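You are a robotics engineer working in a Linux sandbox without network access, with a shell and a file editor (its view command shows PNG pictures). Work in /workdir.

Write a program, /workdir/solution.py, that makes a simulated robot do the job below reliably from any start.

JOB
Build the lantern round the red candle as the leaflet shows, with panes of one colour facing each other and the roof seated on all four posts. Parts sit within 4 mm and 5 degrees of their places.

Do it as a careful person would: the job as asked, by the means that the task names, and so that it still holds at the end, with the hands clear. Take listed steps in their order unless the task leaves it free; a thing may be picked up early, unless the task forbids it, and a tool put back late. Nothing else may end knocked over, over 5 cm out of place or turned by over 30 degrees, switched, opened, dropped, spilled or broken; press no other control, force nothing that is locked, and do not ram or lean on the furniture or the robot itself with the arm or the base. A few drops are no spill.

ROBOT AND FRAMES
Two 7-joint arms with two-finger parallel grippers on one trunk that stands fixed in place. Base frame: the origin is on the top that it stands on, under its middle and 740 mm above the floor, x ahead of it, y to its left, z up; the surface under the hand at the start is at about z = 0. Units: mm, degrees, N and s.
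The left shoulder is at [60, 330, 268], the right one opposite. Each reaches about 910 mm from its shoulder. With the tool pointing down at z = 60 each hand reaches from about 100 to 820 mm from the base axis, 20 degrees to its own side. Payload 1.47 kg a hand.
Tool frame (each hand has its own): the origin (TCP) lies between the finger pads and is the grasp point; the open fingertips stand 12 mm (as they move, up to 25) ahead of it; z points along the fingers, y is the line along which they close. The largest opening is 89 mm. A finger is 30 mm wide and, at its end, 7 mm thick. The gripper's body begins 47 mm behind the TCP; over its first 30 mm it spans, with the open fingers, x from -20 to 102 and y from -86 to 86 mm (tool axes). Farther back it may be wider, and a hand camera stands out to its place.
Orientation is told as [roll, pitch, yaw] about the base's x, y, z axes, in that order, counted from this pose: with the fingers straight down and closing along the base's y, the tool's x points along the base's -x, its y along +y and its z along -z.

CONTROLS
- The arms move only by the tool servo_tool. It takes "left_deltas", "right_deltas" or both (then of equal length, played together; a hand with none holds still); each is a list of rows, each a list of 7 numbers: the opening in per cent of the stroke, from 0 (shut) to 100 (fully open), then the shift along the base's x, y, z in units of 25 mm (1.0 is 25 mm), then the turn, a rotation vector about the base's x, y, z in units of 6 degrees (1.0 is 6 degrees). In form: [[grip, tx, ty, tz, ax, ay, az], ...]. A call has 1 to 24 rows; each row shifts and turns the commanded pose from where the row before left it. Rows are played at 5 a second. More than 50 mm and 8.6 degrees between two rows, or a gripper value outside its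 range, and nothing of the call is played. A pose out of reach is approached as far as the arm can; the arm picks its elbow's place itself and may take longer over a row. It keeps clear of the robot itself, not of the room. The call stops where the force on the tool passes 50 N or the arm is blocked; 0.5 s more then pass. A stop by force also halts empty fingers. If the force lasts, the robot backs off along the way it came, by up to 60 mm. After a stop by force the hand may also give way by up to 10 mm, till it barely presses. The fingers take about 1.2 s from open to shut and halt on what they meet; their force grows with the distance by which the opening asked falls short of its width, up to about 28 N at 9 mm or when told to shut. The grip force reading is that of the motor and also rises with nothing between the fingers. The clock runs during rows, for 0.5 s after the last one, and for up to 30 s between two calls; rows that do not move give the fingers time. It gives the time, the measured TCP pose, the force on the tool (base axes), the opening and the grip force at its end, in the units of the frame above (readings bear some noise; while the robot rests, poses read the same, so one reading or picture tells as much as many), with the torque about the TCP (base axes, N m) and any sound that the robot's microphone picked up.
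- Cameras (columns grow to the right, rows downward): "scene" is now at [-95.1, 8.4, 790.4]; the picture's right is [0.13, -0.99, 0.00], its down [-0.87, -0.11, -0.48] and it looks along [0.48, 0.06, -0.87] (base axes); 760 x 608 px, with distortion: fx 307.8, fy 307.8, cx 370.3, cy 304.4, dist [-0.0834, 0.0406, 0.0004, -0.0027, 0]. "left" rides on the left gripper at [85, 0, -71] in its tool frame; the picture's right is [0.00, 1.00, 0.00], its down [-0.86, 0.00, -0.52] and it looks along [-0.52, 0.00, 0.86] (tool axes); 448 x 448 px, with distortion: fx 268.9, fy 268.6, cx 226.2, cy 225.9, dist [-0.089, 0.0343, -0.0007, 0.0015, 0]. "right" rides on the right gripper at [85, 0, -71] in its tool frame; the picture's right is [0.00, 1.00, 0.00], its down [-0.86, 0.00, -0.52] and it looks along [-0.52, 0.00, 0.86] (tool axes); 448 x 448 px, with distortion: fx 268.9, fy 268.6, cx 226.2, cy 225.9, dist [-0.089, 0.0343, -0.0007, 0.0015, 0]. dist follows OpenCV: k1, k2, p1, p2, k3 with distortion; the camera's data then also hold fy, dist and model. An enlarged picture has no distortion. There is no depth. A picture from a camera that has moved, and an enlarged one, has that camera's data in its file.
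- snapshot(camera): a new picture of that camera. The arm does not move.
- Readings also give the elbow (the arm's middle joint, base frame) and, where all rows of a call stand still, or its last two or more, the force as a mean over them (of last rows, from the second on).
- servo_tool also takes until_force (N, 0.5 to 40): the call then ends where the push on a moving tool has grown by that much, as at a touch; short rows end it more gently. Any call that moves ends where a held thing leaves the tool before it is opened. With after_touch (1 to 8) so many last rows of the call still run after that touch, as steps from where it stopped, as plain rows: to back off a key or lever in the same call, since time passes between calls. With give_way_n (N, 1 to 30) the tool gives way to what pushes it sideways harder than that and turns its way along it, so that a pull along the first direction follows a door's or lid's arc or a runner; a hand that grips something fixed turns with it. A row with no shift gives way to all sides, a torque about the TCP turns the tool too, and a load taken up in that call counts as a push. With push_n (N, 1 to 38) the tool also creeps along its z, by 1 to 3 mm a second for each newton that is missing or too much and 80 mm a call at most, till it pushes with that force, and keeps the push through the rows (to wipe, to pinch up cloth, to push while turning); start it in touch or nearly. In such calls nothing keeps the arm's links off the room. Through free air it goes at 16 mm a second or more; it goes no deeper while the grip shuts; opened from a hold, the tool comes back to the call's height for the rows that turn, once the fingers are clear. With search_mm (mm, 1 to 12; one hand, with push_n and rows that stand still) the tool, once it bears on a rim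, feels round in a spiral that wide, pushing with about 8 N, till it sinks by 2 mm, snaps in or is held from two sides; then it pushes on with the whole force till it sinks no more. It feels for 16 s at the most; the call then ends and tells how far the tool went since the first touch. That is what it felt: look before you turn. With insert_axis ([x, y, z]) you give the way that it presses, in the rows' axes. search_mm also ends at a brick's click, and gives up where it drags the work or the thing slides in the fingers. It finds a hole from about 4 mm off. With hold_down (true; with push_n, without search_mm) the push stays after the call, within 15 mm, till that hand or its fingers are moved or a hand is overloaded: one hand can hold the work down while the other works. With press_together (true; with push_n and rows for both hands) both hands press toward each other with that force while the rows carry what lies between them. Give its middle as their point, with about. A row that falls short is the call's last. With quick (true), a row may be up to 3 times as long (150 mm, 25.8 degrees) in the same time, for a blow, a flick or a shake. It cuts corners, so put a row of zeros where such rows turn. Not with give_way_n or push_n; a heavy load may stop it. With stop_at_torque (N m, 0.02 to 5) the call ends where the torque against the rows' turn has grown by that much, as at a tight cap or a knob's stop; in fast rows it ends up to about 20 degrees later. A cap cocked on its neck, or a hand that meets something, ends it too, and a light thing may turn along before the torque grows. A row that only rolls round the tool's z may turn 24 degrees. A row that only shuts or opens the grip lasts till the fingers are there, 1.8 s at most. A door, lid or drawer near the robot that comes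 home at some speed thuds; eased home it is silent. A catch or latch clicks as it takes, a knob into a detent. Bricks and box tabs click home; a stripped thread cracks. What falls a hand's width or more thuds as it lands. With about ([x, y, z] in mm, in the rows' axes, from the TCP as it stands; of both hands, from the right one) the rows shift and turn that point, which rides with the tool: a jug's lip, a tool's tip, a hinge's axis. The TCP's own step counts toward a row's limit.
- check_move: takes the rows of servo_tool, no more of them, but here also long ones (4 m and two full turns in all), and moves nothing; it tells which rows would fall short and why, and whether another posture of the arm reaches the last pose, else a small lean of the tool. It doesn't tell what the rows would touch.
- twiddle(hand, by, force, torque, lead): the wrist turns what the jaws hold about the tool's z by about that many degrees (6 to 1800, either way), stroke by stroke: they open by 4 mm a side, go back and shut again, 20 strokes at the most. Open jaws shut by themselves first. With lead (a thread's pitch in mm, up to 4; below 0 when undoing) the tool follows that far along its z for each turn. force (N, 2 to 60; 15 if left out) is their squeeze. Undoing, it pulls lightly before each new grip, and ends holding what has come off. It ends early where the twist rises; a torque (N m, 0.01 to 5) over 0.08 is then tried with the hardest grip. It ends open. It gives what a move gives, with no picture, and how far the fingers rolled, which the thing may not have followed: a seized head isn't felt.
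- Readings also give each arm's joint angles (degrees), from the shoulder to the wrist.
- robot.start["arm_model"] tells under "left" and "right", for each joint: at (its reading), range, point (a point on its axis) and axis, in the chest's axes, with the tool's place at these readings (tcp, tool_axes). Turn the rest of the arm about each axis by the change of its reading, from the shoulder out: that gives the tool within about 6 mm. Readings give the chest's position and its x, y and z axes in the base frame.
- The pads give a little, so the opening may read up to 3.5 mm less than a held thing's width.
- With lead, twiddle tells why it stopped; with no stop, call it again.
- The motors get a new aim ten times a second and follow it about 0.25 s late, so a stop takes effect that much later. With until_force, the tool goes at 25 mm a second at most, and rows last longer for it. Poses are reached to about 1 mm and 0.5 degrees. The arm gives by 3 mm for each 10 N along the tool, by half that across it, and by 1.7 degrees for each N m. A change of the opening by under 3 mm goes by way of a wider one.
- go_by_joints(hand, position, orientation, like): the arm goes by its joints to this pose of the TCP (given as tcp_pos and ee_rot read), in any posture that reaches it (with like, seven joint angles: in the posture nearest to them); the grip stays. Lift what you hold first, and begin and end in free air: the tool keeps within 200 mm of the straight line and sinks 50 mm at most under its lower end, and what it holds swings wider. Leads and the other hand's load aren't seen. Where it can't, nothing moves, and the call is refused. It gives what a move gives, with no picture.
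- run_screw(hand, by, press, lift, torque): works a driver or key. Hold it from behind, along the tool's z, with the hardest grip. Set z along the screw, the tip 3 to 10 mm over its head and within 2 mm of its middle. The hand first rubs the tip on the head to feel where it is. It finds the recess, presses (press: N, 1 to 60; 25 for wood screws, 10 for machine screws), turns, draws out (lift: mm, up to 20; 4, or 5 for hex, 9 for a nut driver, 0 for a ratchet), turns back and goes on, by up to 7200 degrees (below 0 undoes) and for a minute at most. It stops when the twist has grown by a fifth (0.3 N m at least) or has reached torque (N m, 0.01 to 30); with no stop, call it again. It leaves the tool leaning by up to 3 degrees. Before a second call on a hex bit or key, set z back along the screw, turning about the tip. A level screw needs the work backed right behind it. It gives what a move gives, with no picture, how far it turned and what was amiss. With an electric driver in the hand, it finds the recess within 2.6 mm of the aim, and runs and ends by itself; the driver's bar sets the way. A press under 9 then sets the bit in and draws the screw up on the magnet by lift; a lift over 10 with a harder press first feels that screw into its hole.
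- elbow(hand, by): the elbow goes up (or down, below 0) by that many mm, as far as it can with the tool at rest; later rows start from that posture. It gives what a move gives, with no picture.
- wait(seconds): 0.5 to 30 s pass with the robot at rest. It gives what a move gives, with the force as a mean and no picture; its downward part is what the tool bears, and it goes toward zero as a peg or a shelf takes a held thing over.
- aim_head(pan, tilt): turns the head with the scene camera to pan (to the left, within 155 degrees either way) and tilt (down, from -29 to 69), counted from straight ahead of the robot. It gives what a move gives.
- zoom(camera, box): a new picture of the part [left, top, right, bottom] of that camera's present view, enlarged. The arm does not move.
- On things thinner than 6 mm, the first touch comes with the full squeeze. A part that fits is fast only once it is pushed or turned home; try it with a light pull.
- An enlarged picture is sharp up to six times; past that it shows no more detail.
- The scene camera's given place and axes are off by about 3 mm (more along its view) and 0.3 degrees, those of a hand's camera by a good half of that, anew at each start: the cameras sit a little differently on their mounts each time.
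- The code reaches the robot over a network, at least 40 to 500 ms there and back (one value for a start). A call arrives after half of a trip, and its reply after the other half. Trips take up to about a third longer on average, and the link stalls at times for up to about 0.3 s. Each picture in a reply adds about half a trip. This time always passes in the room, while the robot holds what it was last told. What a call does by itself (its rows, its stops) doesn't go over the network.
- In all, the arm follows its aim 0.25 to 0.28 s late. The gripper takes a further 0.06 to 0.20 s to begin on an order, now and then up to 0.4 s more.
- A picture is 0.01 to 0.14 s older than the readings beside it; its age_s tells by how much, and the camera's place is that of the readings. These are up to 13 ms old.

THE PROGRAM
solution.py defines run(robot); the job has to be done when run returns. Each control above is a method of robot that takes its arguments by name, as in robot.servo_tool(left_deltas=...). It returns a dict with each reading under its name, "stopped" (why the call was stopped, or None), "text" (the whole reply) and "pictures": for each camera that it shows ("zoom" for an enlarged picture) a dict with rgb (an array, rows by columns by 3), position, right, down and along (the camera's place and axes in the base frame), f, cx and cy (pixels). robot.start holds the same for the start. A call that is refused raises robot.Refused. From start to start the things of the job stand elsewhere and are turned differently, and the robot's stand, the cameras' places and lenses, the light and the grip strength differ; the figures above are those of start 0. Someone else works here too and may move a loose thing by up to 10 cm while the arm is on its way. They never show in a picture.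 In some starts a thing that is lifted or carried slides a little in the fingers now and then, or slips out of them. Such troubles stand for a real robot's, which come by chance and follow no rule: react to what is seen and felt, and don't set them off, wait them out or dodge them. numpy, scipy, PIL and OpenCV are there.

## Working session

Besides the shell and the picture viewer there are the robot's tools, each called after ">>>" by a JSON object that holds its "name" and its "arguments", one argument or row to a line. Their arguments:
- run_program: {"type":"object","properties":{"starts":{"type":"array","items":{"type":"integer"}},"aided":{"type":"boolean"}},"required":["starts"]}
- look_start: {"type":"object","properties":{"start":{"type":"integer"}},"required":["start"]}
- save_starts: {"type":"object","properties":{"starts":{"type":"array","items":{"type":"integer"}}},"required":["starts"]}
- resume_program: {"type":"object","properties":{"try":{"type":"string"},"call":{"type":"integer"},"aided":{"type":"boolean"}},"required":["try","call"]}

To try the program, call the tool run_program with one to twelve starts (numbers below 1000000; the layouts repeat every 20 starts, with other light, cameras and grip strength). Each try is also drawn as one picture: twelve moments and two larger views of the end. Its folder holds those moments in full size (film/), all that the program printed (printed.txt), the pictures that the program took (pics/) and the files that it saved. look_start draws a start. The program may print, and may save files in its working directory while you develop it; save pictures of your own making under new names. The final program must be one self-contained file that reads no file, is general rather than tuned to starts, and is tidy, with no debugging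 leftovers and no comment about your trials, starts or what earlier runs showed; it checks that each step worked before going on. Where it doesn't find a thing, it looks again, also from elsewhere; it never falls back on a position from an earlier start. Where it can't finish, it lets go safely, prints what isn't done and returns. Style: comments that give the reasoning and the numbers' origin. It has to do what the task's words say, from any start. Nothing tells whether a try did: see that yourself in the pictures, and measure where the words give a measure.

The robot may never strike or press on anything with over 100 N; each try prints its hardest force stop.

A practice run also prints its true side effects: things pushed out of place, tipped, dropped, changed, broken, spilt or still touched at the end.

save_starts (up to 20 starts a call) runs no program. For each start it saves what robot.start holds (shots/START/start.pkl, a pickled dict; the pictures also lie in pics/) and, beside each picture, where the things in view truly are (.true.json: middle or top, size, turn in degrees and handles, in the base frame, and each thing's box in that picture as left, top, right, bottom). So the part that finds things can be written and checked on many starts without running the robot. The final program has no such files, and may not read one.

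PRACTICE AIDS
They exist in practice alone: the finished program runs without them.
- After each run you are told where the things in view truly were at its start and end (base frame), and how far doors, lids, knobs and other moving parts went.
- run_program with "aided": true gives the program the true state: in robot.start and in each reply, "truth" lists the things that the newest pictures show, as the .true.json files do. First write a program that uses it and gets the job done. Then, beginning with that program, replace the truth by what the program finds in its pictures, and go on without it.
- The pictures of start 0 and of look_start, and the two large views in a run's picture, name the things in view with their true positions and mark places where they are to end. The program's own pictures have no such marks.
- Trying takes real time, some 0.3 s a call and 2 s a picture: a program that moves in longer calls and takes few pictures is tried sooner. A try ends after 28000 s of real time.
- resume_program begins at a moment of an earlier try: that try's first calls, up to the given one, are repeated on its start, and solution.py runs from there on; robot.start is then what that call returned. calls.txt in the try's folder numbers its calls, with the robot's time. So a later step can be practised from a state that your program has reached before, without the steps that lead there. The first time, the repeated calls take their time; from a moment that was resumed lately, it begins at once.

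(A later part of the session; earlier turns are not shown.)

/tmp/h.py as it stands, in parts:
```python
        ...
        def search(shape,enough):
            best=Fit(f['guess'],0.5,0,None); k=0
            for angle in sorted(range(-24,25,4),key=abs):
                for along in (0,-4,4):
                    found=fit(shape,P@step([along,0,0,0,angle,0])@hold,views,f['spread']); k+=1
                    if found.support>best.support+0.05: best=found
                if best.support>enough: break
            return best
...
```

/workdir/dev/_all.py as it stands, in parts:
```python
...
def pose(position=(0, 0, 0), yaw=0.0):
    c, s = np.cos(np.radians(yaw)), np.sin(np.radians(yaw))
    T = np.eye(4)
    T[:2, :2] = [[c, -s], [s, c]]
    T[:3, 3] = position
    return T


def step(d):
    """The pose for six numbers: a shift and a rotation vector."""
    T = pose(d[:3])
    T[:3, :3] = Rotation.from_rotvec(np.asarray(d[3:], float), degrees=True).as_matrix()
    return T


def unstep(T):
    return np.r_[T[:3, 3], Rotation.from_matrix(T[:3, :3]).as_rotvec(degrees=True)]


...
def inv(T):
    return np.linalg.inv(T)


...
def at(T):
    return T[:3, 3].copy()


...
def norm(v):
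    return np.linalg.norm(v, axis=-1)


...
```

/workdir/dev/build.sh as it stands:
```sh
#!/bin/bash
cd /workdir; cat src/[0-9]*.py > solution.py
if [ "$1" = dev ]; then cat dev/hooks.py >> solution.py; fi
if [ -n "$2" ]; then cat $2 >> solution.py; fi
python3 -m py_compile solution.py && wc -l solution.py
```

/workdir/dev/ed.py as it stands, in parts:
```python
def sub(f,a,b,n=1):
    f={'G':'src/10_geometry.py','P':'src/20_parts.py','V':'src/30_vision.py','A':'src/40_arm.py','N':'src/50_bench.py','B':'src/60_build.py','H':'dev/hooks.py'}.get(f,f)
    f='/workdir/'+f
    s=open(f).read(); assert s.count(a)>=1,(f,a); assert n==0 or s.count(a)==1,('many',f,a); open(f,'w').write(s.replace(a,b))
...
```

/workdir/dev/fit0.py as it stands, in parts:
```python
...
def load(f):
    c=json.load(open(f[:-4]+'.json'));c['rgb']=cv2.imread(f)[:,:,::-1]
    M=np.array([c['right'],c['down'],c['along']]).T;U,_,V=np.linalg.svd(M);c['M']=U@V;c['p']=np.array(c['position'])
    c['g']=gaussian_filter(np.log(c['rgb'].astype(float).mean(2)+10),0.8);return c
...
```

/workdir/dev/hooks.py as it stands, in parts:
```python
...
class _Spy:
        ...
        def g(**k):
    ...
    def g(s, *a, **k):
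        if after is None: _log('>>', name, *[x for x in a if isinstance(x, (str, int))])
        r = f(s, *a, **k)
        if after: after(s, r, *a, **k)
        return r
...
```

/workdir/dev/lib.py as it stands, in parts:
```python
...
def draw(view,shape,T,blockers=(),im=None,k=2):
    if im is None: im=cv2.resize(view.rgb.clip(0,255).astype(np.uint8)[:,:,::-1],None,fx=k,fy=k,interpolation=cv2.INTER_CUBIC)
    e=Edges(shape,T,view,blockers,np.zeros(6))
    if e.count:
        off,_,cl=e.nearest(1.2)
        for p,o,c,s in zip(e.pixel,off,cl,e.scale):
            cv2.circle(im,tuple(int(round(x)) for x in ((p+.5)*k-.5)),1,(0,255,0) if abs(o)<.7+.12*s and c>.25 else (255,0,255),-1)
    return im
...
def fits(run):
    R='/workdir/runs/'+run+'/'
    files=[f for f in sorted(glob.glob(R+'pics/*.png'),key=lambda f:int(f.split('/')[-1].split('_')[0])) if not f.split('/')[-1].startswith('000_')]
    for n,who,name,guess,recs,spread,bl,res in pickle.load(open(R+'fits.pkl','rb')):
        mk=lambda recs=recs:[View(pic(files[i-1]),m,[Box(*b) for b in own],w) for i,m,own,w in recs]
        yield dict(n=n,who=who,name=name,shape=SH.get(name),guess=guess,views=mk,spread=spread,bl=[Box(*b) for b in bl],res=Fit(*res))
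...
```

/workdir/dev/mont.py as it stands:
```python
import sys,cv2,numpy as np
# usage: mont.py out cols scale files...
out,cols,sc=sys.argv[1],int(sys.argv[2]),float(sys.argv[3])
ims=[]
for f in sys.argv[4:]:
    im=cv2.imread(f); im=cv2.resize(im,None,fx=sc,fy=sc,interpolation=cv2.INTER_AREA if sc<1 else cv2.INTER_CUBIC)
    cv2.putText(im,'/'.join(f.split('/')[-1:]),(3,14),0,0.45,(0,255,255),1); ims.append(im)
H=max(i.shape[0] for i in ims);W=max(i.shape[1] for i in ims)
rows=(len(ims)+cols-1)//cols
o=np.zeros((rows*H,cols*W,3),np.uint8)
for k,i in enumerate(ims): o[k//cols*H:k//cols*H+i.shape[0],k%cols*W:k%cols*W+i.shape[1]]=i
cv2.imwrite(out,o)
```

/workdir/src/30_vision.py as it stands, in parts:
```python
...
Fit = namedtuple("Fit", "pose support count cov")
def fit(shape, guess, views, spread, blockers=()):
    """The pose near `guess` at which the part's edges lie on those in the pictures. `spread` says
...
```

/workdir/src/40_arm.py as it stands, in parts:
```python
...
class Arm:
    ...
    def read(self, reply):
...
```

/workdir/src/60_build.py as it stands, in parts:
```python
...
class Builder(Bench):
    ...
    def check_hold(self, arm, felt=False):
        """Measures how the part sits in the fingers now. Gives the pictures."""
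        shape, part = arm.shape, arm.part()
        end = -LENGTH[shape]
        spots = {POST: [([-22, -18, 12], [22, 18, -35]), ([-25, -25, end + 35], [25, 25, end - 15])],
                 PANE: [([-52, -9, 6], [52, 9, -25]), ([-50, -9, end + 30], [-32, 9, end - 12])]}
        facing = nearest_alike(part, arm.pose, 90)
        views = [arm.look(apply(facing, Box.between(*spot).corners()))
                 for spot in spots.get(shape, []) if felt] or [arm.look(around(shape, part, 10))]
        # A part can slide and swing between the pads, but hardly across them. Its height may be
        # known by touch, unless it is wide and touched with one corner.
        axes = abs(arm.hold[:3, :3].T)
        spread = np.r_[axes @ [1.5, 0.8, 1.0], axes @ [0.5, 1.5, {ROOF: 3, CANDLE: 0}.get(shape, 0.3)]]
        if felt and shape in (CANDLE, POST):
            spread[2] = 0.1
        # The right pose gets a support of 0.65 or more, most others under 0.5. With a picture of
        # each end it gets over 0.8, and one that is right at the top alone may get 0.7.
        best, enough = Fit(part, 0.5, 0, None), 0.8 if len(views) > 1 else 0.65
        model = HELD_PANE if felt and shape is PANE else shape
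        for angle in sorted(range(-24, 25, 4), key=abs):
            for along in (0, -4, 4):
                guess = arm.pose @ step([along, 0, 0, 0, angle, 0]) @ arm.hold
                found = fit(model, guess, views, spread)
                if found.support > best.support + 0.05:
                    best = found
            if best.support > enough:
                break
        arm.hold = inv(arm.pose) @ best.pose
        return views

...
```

```bash
cd /workdir; grep -n "plan\|feel grasp\|candle s0.[5-9]\|  hold\|>> \|let go\|touch_down" runs/040_start119/log.txt | head -40 | cut -c1-200; python3 dev/mont.py /tmp/m.png 3 1 $(ls runs/040_start119/fit_118_* | head -1) $(ls runs/040_start119/fit_11[0-4]_*candle* | tail -1) $(ls runs/040_start119/fit_1[34]*check_hold* | head -1)
```

```text
2:[  0     0] >> park
6:[  7     8] >> park
13:[ 19    14]   fit recognise candle s0.85 n103 d [-1.8  -3.26 -2.83  0.46 -0.15 -1.01] at [-59.9  76.   67.2] -1.0
30:[ 41    37] >> park
55:[ 81    75] >> fetch_loose
66:[ 93    75]   plan left cost 246 [(array([-84., 119., 134.]), -61, 'tilt 30'), (array([-63.,  82.,  60.]), -61, 'tilt 30'), (array([227.,  36.,  76.]), 108, 'tilt 30')]
70:[107    94]   fit <genexpr> candle s0.86 n106 d [-4.2   2.51 -0.    0.    0.   -0.03] at [-64.1  78.6  70. ] -1.0
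71:[107    94]   fit <genexpr> candle s0.88 n105 d [-4.23  2.54 -0.   -0.    0.    0.35] at [-64.1  78.6  70. ] -0.7
72:[109    97]   fit <genexpr> candle s0.86 n106 d [ 0.18  0.11  0.   -0.   -0.   -0.09] at [-63.9  78.7  70. ] -0.8
73:[109    97]   fit <genexpr> candle s0.88 n106 d [ 0.18  0.13  0.   -0.   -0.   -0.47] at [-63.9  78.7  70. ] -1.1
74:[110   100]   feel grasp False lowest 43.83 off [-0.    0.18 -0.89] F [ 0.6 -0.4  0.6]
75:[111   101]   feel grasp False lowest 38.79 off [-0.59 -0.45  0.08] F [0.3 0.2 1. ]
78:[117   114] >> install
118:[118   114]   hold [11.13  0.    4.99  0.11 30.1   0.41] w 49.4
121:[121   120]   feel touch_down True lowest 51.26 off [ 0.1  -0.8  40.27] F [-0.5  0.9  0.5]
122:[122   121]   feel touch_down True lowest 51.37 off [-0.2   0.   40.36] F [-0.5 -0.2  0.5]
123:[123   122]   feel touch_down True lowest 51.27 off [-0.1   0.   40.27] F [0.2 1.1 1.1]
125:[123   122] >> back_off
127:[127   127] >> install
167:[128   127]   hold [11.13 -0.    4.99  0.11 30.1   0.41] w 49.4
170:[131   133]   feel touch_down True lowest 51.36 off [-0.1  -0.9  40.36] F [-0.2 -0.5 -0.2]
171:[132   134]   feel touch_down True lowest 51.26 off [-0.1  -0.1  40.26] F [-0.2  0.2 -0.2]
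172:[133   135]   feel touch_down True lowest 51.26 off [-0.2   0.   40.26] F [-0.4 -0.2  1.1]
174:[133   135] >> back_off
176:[135   138] >> stow
216:[139   146]   hold [11.13 -0.    4.99  0.11 30.1   0.41] w 49.4
217:[140   150]   feel touch_down True lowest 27.34 off [ 0.4  -0.6  40.28] F [ 1.1 -0.4 -0.3]
218:[141   152]   feel touch_down True lowest 27.29 off [ 0.2   0.   40.34] F [ 0.1 -0.3  0.2]
219:[142   153]   feel touch_down True lowest 27.29 off [ 0.4   0.1  40.29] F [-0.3  0.4  0.5]
220:[142   153]   let go candle top at [240.08 -91.25  97.38] on foot [ -26.79 -131.97   97.38] tilt 0.2 F [-0.3  0.4  0.5]
222:[144   156] >> fetch_loose
223:[145   156]   plan left cost 2 [(array([240., -91., 147.]), 180, 'tilt 0'), (array([240., -91.,  62.]), 180, 'tilt 0'), (array([224.,  42.,  78.]), 168, 'tilt 0')]
224:[149   165]   fit <genexpr> candle s0.88 n104 d [-0.65 -0.2  -0.   -0.   -0.    0.3 ] at [240.5 -90.7  70. ] -149.6
225:[149   165]   fit <genexpr> candle s0.86 n103 d [-0.64 -0.21 -0.   -0.   -0.    0.53] at [240.5 -90.7  70. ] -149.3
226:[151   168]   fit <genexpr> candle s0.87 n104 d [ 0.1  -0.2  -0.   -0.   -0.    0.15] at [240.4 -90.6  70. ] -149.4
227:[151   168]   fit <genexpr> candle s0.87 n104 d [ 0.08 -0.21 -0.   -0.   -0.    2.96] at [240.4 -90.6  70. ] -146.6
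228:[152   170]   feel grasp False lowest 53.08 off [-1.45 -0.47  0.2 ] F [ 0.3 -0.1  0.8]
229:[153   172]   feel grasp False lowest 46.20 off [ 0.95 -0.57  0.4 ] F [0.5 0.3 0.5]
231:[157   180] >> install
232:[158   180]   fit check_hold candle s0.93 n104 d [-0.73 -0.19  0.41 -0.22 -0.88  0.  ] at [225.9  42.4 254.9] 168.1ls: cannot access 'runs/040_start119/fit_11[0-4]_*candle*': No such file or directory
```

View /tmp/m.png

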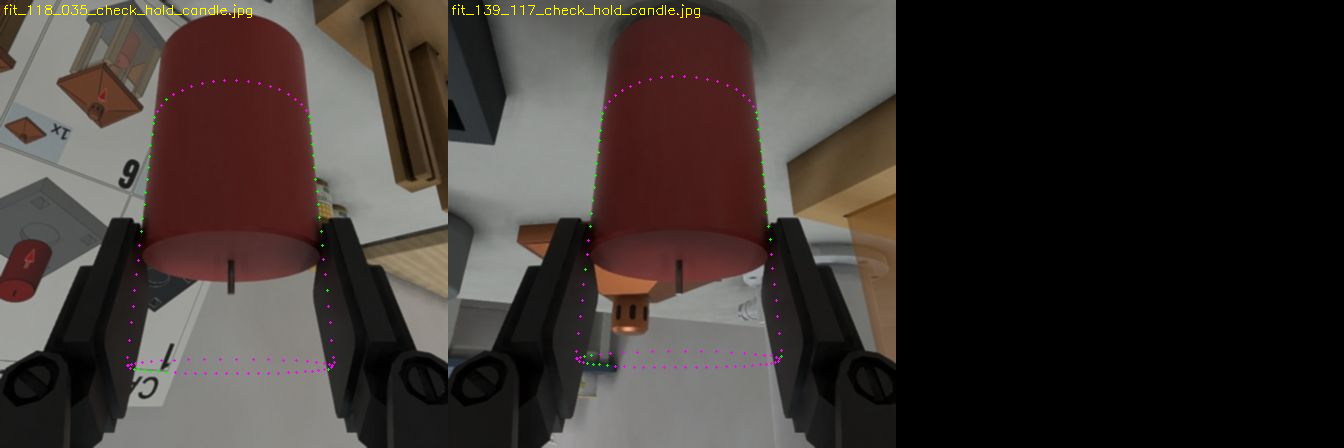

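```bash
cd /workdir; cat > /tmp/g.py <<'E'
import sys; sys.path.insert(0,'/workdir/dev')
from lib import *
import re,time
runs=[r.split('/')[-1] for a in sys.argv[1:] for r in sorted(glob.glob('/workdir/runs/%s'%a))]
for run in runs:
    try: E=pickle.load(open('/workdir/runs/%s/elb.pkl'%run,'rb'))
    except OSError: continue
    seen=set(); F=[f for f in fits(run) if f['who']=='check_hold']
    L=open('/workdir/runs/%s/log.txt'%run).read().split('\n')
    for f in F:
        if f['n'] in seen: continue
        seen.add(f['n'])
        if max(g['res'].support for g in F if g['n']==f['n'])>0.65 or (run.endswith('117') and f['n']>450) or (run.endswith('57') and f['n']>480): continue
        if f['name']=='roof' and run<'039': continue
        if f['spread'][2]==0.1: continue
        views=f['views']()
        if len(views)>1: continue
        r=[e for e in E if e[0]<=f['n']][-1][3]
        Ps=[]
        for s in ('left','right'):
            P=pose(r[s+'_tcp_pos']); P[:3,:3]=Rotation.from_euler('xyz',r[s+'_ee_rot'],degrees=True).as_matrix(); Ps.append(P)
        P=min(Ps,key=lambda P:norm(at(P)-at(f['guess']))); hold=inv(P)@f['guess']
        best=Fit(f['guess'],0.5,0,None); t=time.time(); k=0
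        for drop,angle in itertools.product(range(0,31,6),sorted(range(-24,25,4),key=abs)):
            for along in (0,-4,4):
                found=fit(f['shape'],P@step([along,0,0,0,angle,0])@hold@pose(-drop*Z),views,f['spread']); k+=1
                if found.support>best.support+0.05: best=found
            if best.support>0.65: break
        d=unstep(inv(f['guess'])@best.pose)
        nxt=[l[11:70] for l in L if 'touch_down' in l and int(l[1:].split()[0])>f['n']][:1]
        print(run,f['n'],f['name'],'was %.2f now %.2f n%d k%d %.0fs'%(max(g['res'].support for g in F if g['n']==f['n']),best.support,best.count,k,time.time()-t),d,nxt,flush=True)
        cv2.imwrite('/tmp/ch_%s_%d.png'%(run,f['n']),draw(views[0],f['shape'],best.pose,k=1))
E
rm -f /tmp/ch_*; timeout 570 python3 /tmp/g.py '040_*' '039_*' '036_*' '035_*' '028_*' '033_*'
```

```text
040_start119 118 candle was 0.31 now 0.83 n102 k120 6s [ -0.14   0.35 -27.42   0.02  -1.06  -0.01] ['   feel touch_down True lowest 51.26 off [ 0.1  -0.8  40.27']
040_start119 128 candle was 0.32 now 0.91 n103 k120 5s [  1.64   0.21 -26.98   0.16   0.6   -0.02] ['   feel touch_down True lowest 51.36 off [-0.1  -0.9  40.36']
040_start119 139 candle was 0.32 now 0.91 n104 k159 8s [ -0.28  -0.18 -27.09  -0.06  -0.99  -0.01] ['   feel touch_down True lowest 27.34 off [ 0.4  -0.6  40.28']
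036_start57 138 candle was 0.55 now 0.92 n102 k42 2s [  1.16   0.39 -10.31   0.04   0.73  -0.  ] []
```

```bash
cd /workdir; cat > /tmp/ed1.py <<'E'
import sys; sys.path.insert(0,'/workdir/dev')
from ed import *
sub(B,'''        for angle in sorted(range(-24, 25, 4), key=abs):
            for along in (0, -4, 4):
                guess = arm.pose @ step([along, 0, 0, 0, angle, 0]) @ arm.hold
                found''','''        for slide, angle in itertools.product([0] if felt else range(0, 31, 6),
                                              sorted(range(-24, 25, 4), key=abs)):
            for along in (0, -4, 4):
                guess = arm.pose @ step([along, 0, 0, 0, angle, 0]) @ arm.hold @ pose(-slide * Z)
                found''')
E
python3 /tmp/ed1.py && grep -n "def check_hold" -A34 src/60_build.py; sed -n 1,58p src/10_geometry.py; cat src/35_stray.py
```

```text
441:    def check_hold(self, arm, felt=False):
442-        """Measures how the part sits in the fingers now. Gives the pictures."""
443-        shape, part = arm.shape, arm.part()
444-        end = -LENGTH[shape]
445-        spots = {POST: [([-22, -18, 12], [22, 18, -35]), ([-25, -25, end + 35], [25, 25, end - 15])],
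446-                 PANE: [([-52, -9, 6], [52, 9, -25]), ([-50, -9, end + 30], [-32, 9, end - 12])]}
447-        facing = nearest_alike(part, arm.pose, 90)
448-        views = [arm.look(apply(facing, Box.between(*spot).corners()))
449-                 for spot in spots.get(shape, []) if felt] or [arm.look(around(shape, part, 10))]
450-        # A part can slide and swing between the pads, but hardly across them. Its height may be
451-        # known by touch, unless it is wide and touched with one corner.
452-        axes = abs(arm.hold[:3, :3].T)
453-        spread = np.r_[axes @ [1.5, 0.8, 1.0], axes @ [0.5, 1.5, {ROOF: 3, CANDLE: 0}.get(shape, 0.3)]]
454-        if felt and shape in (CANDLE, POST):
455-            spread[2] = 0.1
456-        # The right pose gets a support of 0.65 or more, most others under 0.5. With a picture of
457-        # each end it gets over 0.8, and one that is right at the top alone may get 0.7.
458-        best, enough = Fit(part, 0.5, 0, None), 0.8 if len(views) > 1 else 0.65
459-        model = HELD_PANE if felt and shape is PANE else shape
460-        for slide, angle in itertools.product([0] if felt else range(0, 31, 6),
461-                                              sorted(range(-24, 25, 4), key=abs)):
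462-            for along in (0, -4, 4):
463-                guess = arm.pose @ step([along, 0, 0, 0, angle, 0]) @ arm.hold @ pose(-slide * Z)
464-                found = fit(model, guess, views, spread)
465-                if found.support > best.support + 0.05:
466-                    best = found
467-            if best.support > enough:
468-                break
469-        arm.hold = inv(arm.pose) @ best.pose
470-        return views
471-
472-    def align(self, arm, goal):
473-        """Turns the hand till the part is turned as `goal`, and there."""
474-        for _ in range(4):
475-            if norm(unstep(inv(arm.part()) @ goal)[3:]) < 0.4:
"""Builds the lantern as the leaflet shows: the candle into the foot, four posts with their grooves
toward each other, two amber panes opposite each other, two frosted ones, and the roof.

The head's camera finds the kit. Each hand's camera is then calibrated on the foot, for the fits
have under a millimetre of play. A part is measured again just before it is gripped and once more
in the fingers, is felt into its place with a few newtons, and is checked after the release. Any
step may raise Trouble; the hands then back off, look again and go on from what they find, which
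includes picking up a part that has slipped out of the fingers.
"""

import itertools
from collections import namedtuple
from contextlib import suppress

import cv2
import numpy as np
from scipy import ndimage
from scipy.optimize import least_squares
from scipy.spatial import KDTree
from scipy.spatial.transform import Rotation

# ----------------------------------------------------------------------------------------------
# Poses are 4 x 4 matrices; lengths are in mm, angles in degrees.
# ----------------------------------------------------------------------------------------------

X, Y, Z = np.eye(3)


def pose(position=(0, 0, 0), yaw=0.0):
    c, s = np.cos(np.radians(yaw)), np.sin(np.radians(yaw))
    T = np.eye(4)
    T[:2, :2] = [[c, -s], [s, c]]
    T[:3, 3] = position
    return T


def step(d):
    """The pose for six numbers: a shift and a rotation vector."""
    T = pose(d[:3])
    T[:3, :3] = Rotation.from_rotvec(np.asarray(d[3:], float), degrees=True).as_matrix()
    return T


def unstep(T):
    return np.r_[T[:3, 3], Rotation.from_matrix(T[:3, :3]).as_rotvec(degrees=True)]


def turn(axis, angle):
    return step(np.r_[0, 0, 0, np.asarray(axis) * angle])


def swing(a, b):
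    """The least turn that takes the direction a to b."""
    axis = np.cross(a, b)
    return turn(unit(axis), np.degrees(np.arctan2(norm(axis), a @ b)))


def inv(T):

# ----------------------------------------------------------------------------------------------
# A part that has fallen may lie in any pose. A wire frame of it is tried in a great many against
# the edges that nothing else accounts for.
# ----------------------------------------------------------------------------------------------

def wire(rim, *heights):
    """The corners of a prism, and its edges as pairs of them."""
    n, corners = len(rim), np.array([[*p, z] for z in heights for p in rim], float)
    edges = [(i, i + 1 if (i + 1) % n else i + 1 - n) for i in range(len(corners))]
    return corners, edges + [(i - n, i) for i in range(n, len(corners))]


WIRES = {CANDLE: wire(circle(26)[::6], -CANDLE_HEIGHT, 0),
         POST: wire(rectangle(9, 9), -POST_LENGTH, 0),
         PANE: wire(rectangle(PANE_WIDTH / 2, 0)[1:3], -PANE_HEIGHT, 0),
         ROOF: wire(rectangle(66, 66), -ROOF_HEIGHT, -52)}


class Clues:
    """The edges in a view, sorted by direction and by whether known things account for them."""

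    BINS = 8

    def __init__(self, view, shape, things):
        self.view, (self.corners, edges) = view, WIRES[shape]
        self.edges = sorted({tuple(sorted(edge)) for edge in edges})
        self.scale = view.focal[0] / view.frame[2, 3]          # pixels a millimetre, at the table
        self.paint = view.mask(shape.paint) if shape.paint else None
        self.field = None
        # In the logarithm of the colour, an edge is as strong in shade as in light.
        slopes = np.array([cv2.Sobel(np.log(view.rgb + 20), cv2.CV_32F, *d) for d in ((1, 0), (0, 1))])
        strongest = np.hypot(*slopes).argmax(2)[None, ..., None]
        across, down = np.take_along_axis(slopes, strongest, 3)[..., 0]
        rows, columns = np.nonzero(cv2.Canny(np.int16(1000 * across), np.int16(1000 * down), 50, 110))
        pixels, bins = np.c_[columns, rows], self.bin(np.stack([-down, across], -1)[rows, columns])
        known, ahead = (view.project(np.vstack([apply(T, s.samples[:, :3] + d * s.samples[:, 3:6])
                                                for s, T in things])) for d in (0, 1))
        fresh = self.distances(known, self.bin(ahead - known))[bins, rows, columns] > 3.5
        self.fresh, self.any = self.distances(pixels[fresh], bins[fresh]), self.distances(pixels, bins)

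    def bin(self, direction):
        angle = np.arctan2(direction[:, 1], direction[:, 0])
        return np.round(angle * self.BINS / np.pi).astype(int) % self.BINS

    def cell(self, pixels):
        return tuple(np.int32(pixels + 0.5).clip(0, self.view.size - 1).T[::-1])

    def distances(self, pixels, bins):
        """For each direction, how far (mm) each pixel is from one of these that has about that."""
        marks = np.ones((self.BINS, *self.view.size[::-1]), np.uint8)
        for spill in (-1, 0, 1):
            marks[((bins + spill) % self.BINS, *self.cell(pixels))] = 0
        return np.array([cv2.distanceTransform(m, cv2.DIST_L2, 3) for m in marks]) / self.scale

    def focus(self, width):
        """Sets how near (mm) an edge has to be. Where edges are dense, one counts for less."""
        field = np.maximum(1 / (1 + (self.fresh / width) ** 2), 0.4 / (1 + (self.any / width) ** 2))
        self.field = field - 0.7 * np.array([cv2.blur(f, (61, 61)) for f in field])
        self.field[:, [0, -1]] = self.field[:, :, [0, -1]] = 0

    def scores(self, corners):
        """How well each of many wire frames lies on edges, and on its paint."""
        pixels = np.float32(self.view.project(corners)).transpose(1, 0, 2).copy()
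        found = []
        for i, j in self.edges:
            side, count = pixels[j] - pixels[i], int(norm(self.corners[j] - self.corners[i]) / 25) + 1
            bins = self.bin(side)
            found += [self.field[(bins, *self.cell(pixels[i] + side * (k + 0.5) / count))]
                      for k in range(count)]
        bare = 0 if self.paint is None else np.mean(
            [1 - self.paint[self.cell(p)] for p in 0.7 * pixels + 0.3 * pixels.mean(0)], 0)
        return np.mean(found, 0) - 0.3 * bare


def ground(things, middle):
    """A function that tells the height of the table and the blocks, holes and all, under points."""
    grid = np.mgrid[-350:351:2, -350:351:2, 0:1].reshape(3, -1).T + middle * [1, 1, 0]
    heights = np.zeros(len(grid))
    for shape, T in things:
        if shape in RACKS.values():
            heights[shape.placed(T)[0].distance(grid + 15 * Z) < -3] = RACK_TOP
            for box in shape.load:
                heights[box.moved(T).distance(grid + 60 * Z) < 1] = RACK_FLOOR
    heights = heights.reshape(351, 351)
    return lambda points: heights[tuple(np.moveaxis(
        np.int32((points[..., :2] - middle[:2]) / 2 + 175.5).clip(0, 350), -1, 0))]


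def likely_poses(shape, views, things, middle, radius):
    """(score, pose) for where the part may lie within a radius of `middle`, the best first."""
    random = np.random.default_rng(abs(int(views[0].rgb.sum())))
    clues, floor = [Clues(view, shape, things) for view in views], ground(things, middle)
    centre = WIRES[shape][0].mean(0)
    frame = WIRES[shape][0] - centre
    body = np.vstack([frame * [1, 1, share] for share in (1, 0.6, 0.2)])

    def sunk(turns, places):
        points = body @ turns.as_matrix().transpose(0, 2, 1) + places[:, None]
        return (floor(points) - points[..., 2]).max(1)

    def score(turns, places):
        corners = frame @ turns.as_matrix().transpose(0, 2, 1) + places[:, None]
        return np.mean([c.scores(corners) for c in clues], 0) \
            - 0.01 * np.maximum(sunk(turns, places) - 1, 0)

    def mixed(*values):
        return np.choose(random.integers(len(values), size=20000), values)

    def batch():
        # It stands, lies or leans, mostly on a whole edge, and on the ground as a rule.
        yaw, lean, roll, lift = random.uniform(0, 1, (4, 20000)) * [[360], [90], [360], [POST_TOP]]
        turns = Rotation.from_euler("ZXZ", np.c_[yaw, mixed(0, 90, lean, lean),
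                                                 mixed(0, 0, 90, roll)], degrees=True)
        places = middle + random.normal(0, radius / 2.2, (20000, 3))
        places[:, 2] += sunk(turns, places) + mixed(0, 0, 0, FOOT_TOP, lift)
        return np.c_[turns.as_quat(), places, score(turns, places)]

    # The best go on by random steps, as long as these better them. A row is turn, place, score.
    rows = None
    for width, keep, rounds in ((7, 3000, 30), (4.5, 800, 70), (3, 200, 150), (1.8, 60, 200)):
        for c in clues:
            c.focus(width)
        if rows is None:
            rows = np.vstack([batch() for _ in range(80 // len(frame))])
        rows = rows[np.argsort(-rows[:, 7])[:keep]]
        rows[:, 7] = -np.inf
        for k in range(rounds):
            change = random.normal(size=(keep, 6)) * (random.random((keep, 6)) < 0.5)
            change *= width * random.choice([0.3, 0.6, 1.2], (keep, 1)) * (k > 0)
            turns = Rotation.from_rotvec(change[:, 3:], degrees=True) * Rotation.from_quat(rows[:, :4])
            places = rows[:, 4:7] + change[:, :3]
            tried = np.c_[turns.as_quat(), places, score(turns, places)]
            rows = np.where(tried[:, 7:] > rows[:, 7:], tried, rows)
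    rows = rows[np.argsort(-rows[:, 7])]
    return [(row[7], step(np.r_[row[4:7], Rotation.from_quat(row[:4]).as_rotvec(degrees=True)])
             @ pose(-centre))
            for k, row in enumerate(rows) if norm(rows[:k, 4:7] - row[4:7]).min(initial=9) > 4]


def pane_colour(T, views, blockers):
    """An amber pane tints all that is behind it; a frosted one leaves some of it grey."""
    face = apply(T, np.mgrid[-32:33:16, 0:1, -105:-14:15].reshape(3, -1).T)
    tints = [view.tint_at(point[None])[1]
             for view in views for point in face[view.shows(face, blockers)]
             if abs(unit(at(view.frame) - point) @ T[:3, 1]) > 0.15]
    return "amber" if tints and np.percentile(tints, 35) > 0.16 else "frosted"


def opaque(things):
    return [box for shape, T in things if shape is not PANE for box in shape.placed(T, -0.5)]


def pick_out(shape, views, things, middle, radius, fitting, guesses=()):
    """The best fit of a part that is none of the known things and whose pose is `fitting`."""
    blockers = opaque(things)
    spread = (2, 2, 2, 2, 2, {POST: 8, CANDLE: 0}.get(shape, 2))
    tries = likely_poses(shape, views, things, middle, radius)[:8]
    tries += [(tries[0][0], T) for T in guesses]
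    if shape is ROOF:                      # its plate looks the same from below
        tries += [(score, T @ pose(-117 * Z) @ turn(X, 180)) for score, T in tries[:3]]
    fits = [(score, fit(shape, T, views, spread, blockers)) for score, T in tries]
    fits = [(score + found.support, found) for score, found in fits
            if found.count > 40 * len(views) and fitting(found.pose)
            and all(norm(middle_of(shape, found.pose) - middle_of(shape, T)) > 10
                    for other, T in things if other is shape)]
    return max(fits, key=lambda r: r[0], default=(0, Fit(None, 0.0, 0, None)))[1]
```

```bash
cd /workdir; dev/build.sh; python3 - <<'E'
import ast,collections,re
src=open('/workdir/solution.py').read(); t=ast.parse(src)
used=collections.Counter()
for n in ast.walk(t):
    if isinstance(n,ast.Name) and isinstance(n.ctx,ast.Load): used[n.id]+=1
    if isinstance(n,ast.Attribute) and isinstance(n.ctx,ast.Load): used[n.attr]+=1
for n in ast.walk(t):
    if isinstance(n,(ast.FunctionDef,ast.ClassDef)) and not used[n.name] and not n.name.startswith('__'): print('unused def',n.name)
    if isinstance(n,ast.Attribute) and isinstance(n.ctx,ast.Store) and not used[n.attr]: print('unused attr',n.attr)
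    if isinstance(n,(ast.Import,ast.ImportFrom)):
        for a in n.names:
            if not used[a.asname or a.name]: print('unused import',a.name)
    if isinstance(n,ast.FunctionDef):
        loads={m.id for m in ast.walk(n) if isinstance(m,ast.Name) and isinstance(m.ctx,ast.Load)}
        for m in ast.walk(n):
            if isinstance(m,ast.Name) and isinstance(m.ctx,ast.Store) and m.id not in loads and m.id!='_': print('unused local',n.name,m.id)
        for a in n.args.args:
            if a.arg not in loads and a.arg not in('self','_'): print('unused arg',n.name,a.arg)
for n in t.body:
    if isinstance(n,ast.Assign):
        for m in ast.walk(n):
            if isinstance(m,ast.Name) and isinstance(m.ctx,ast.Store) and not used[m.id]: print('unused const',m.id)
import builtins
defined={n.name for n in ast.walk(t) if isinstance(n,(ast.FunctionDef,ast.ClassDef))}|{m.id for m in ast.walk(t) if isinstance(m,ast.Name) and isinstance(m.ctx,ast.Store)}|{a.arg for a in ast.walk(t) if isinstance(a,ast.arg)}|{a.asname or a.name for n in ast.walk(t) if isinstance(n,(ast.Import,ast.ImportFrom)) for a in n.names}|set(dir(builtins))|{h.name for h in ast.walk(t) if isinstance(h,ast.ExceptHandler)}
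print('undefined',{m.id for m in ast.walk(t) if isinstance(m,ast.Name)}-defined)
for i,l in enumerate(src.split('\n'),1):
    if re.search(r'\b(trial|runs?\b|starts\b|layout|truth|debug|TODO|open\(|pickle|practice|earlier)',l) : print(i,l)
E
grep -n "print(" solution.py; tail -c 300 solution.py | cat -A | tail -4
```

```text
2313 solution.py
unused def run
undefined set()
284 # pane's width runs along its x.
450     so large that the part may have run together with something else."""
2308 def run(robot):
2269:            print(f"Trouble: {trouble}.")
2305:        print("Not in place: " + ", ".join(missing) + "." if missing else "The lantern is built.")
    try:$
        builder.build()$
    finally:$
        builder.finish()$
```

```bash
cd /workdir && wc -l solution.py && python3 -c "import ast;ast.parse(open('solution.py').read());print('ok')" && grep -n "open(\|pickle\|hooks" solution.py | head
```

```text
2313 solution.py
ok
```

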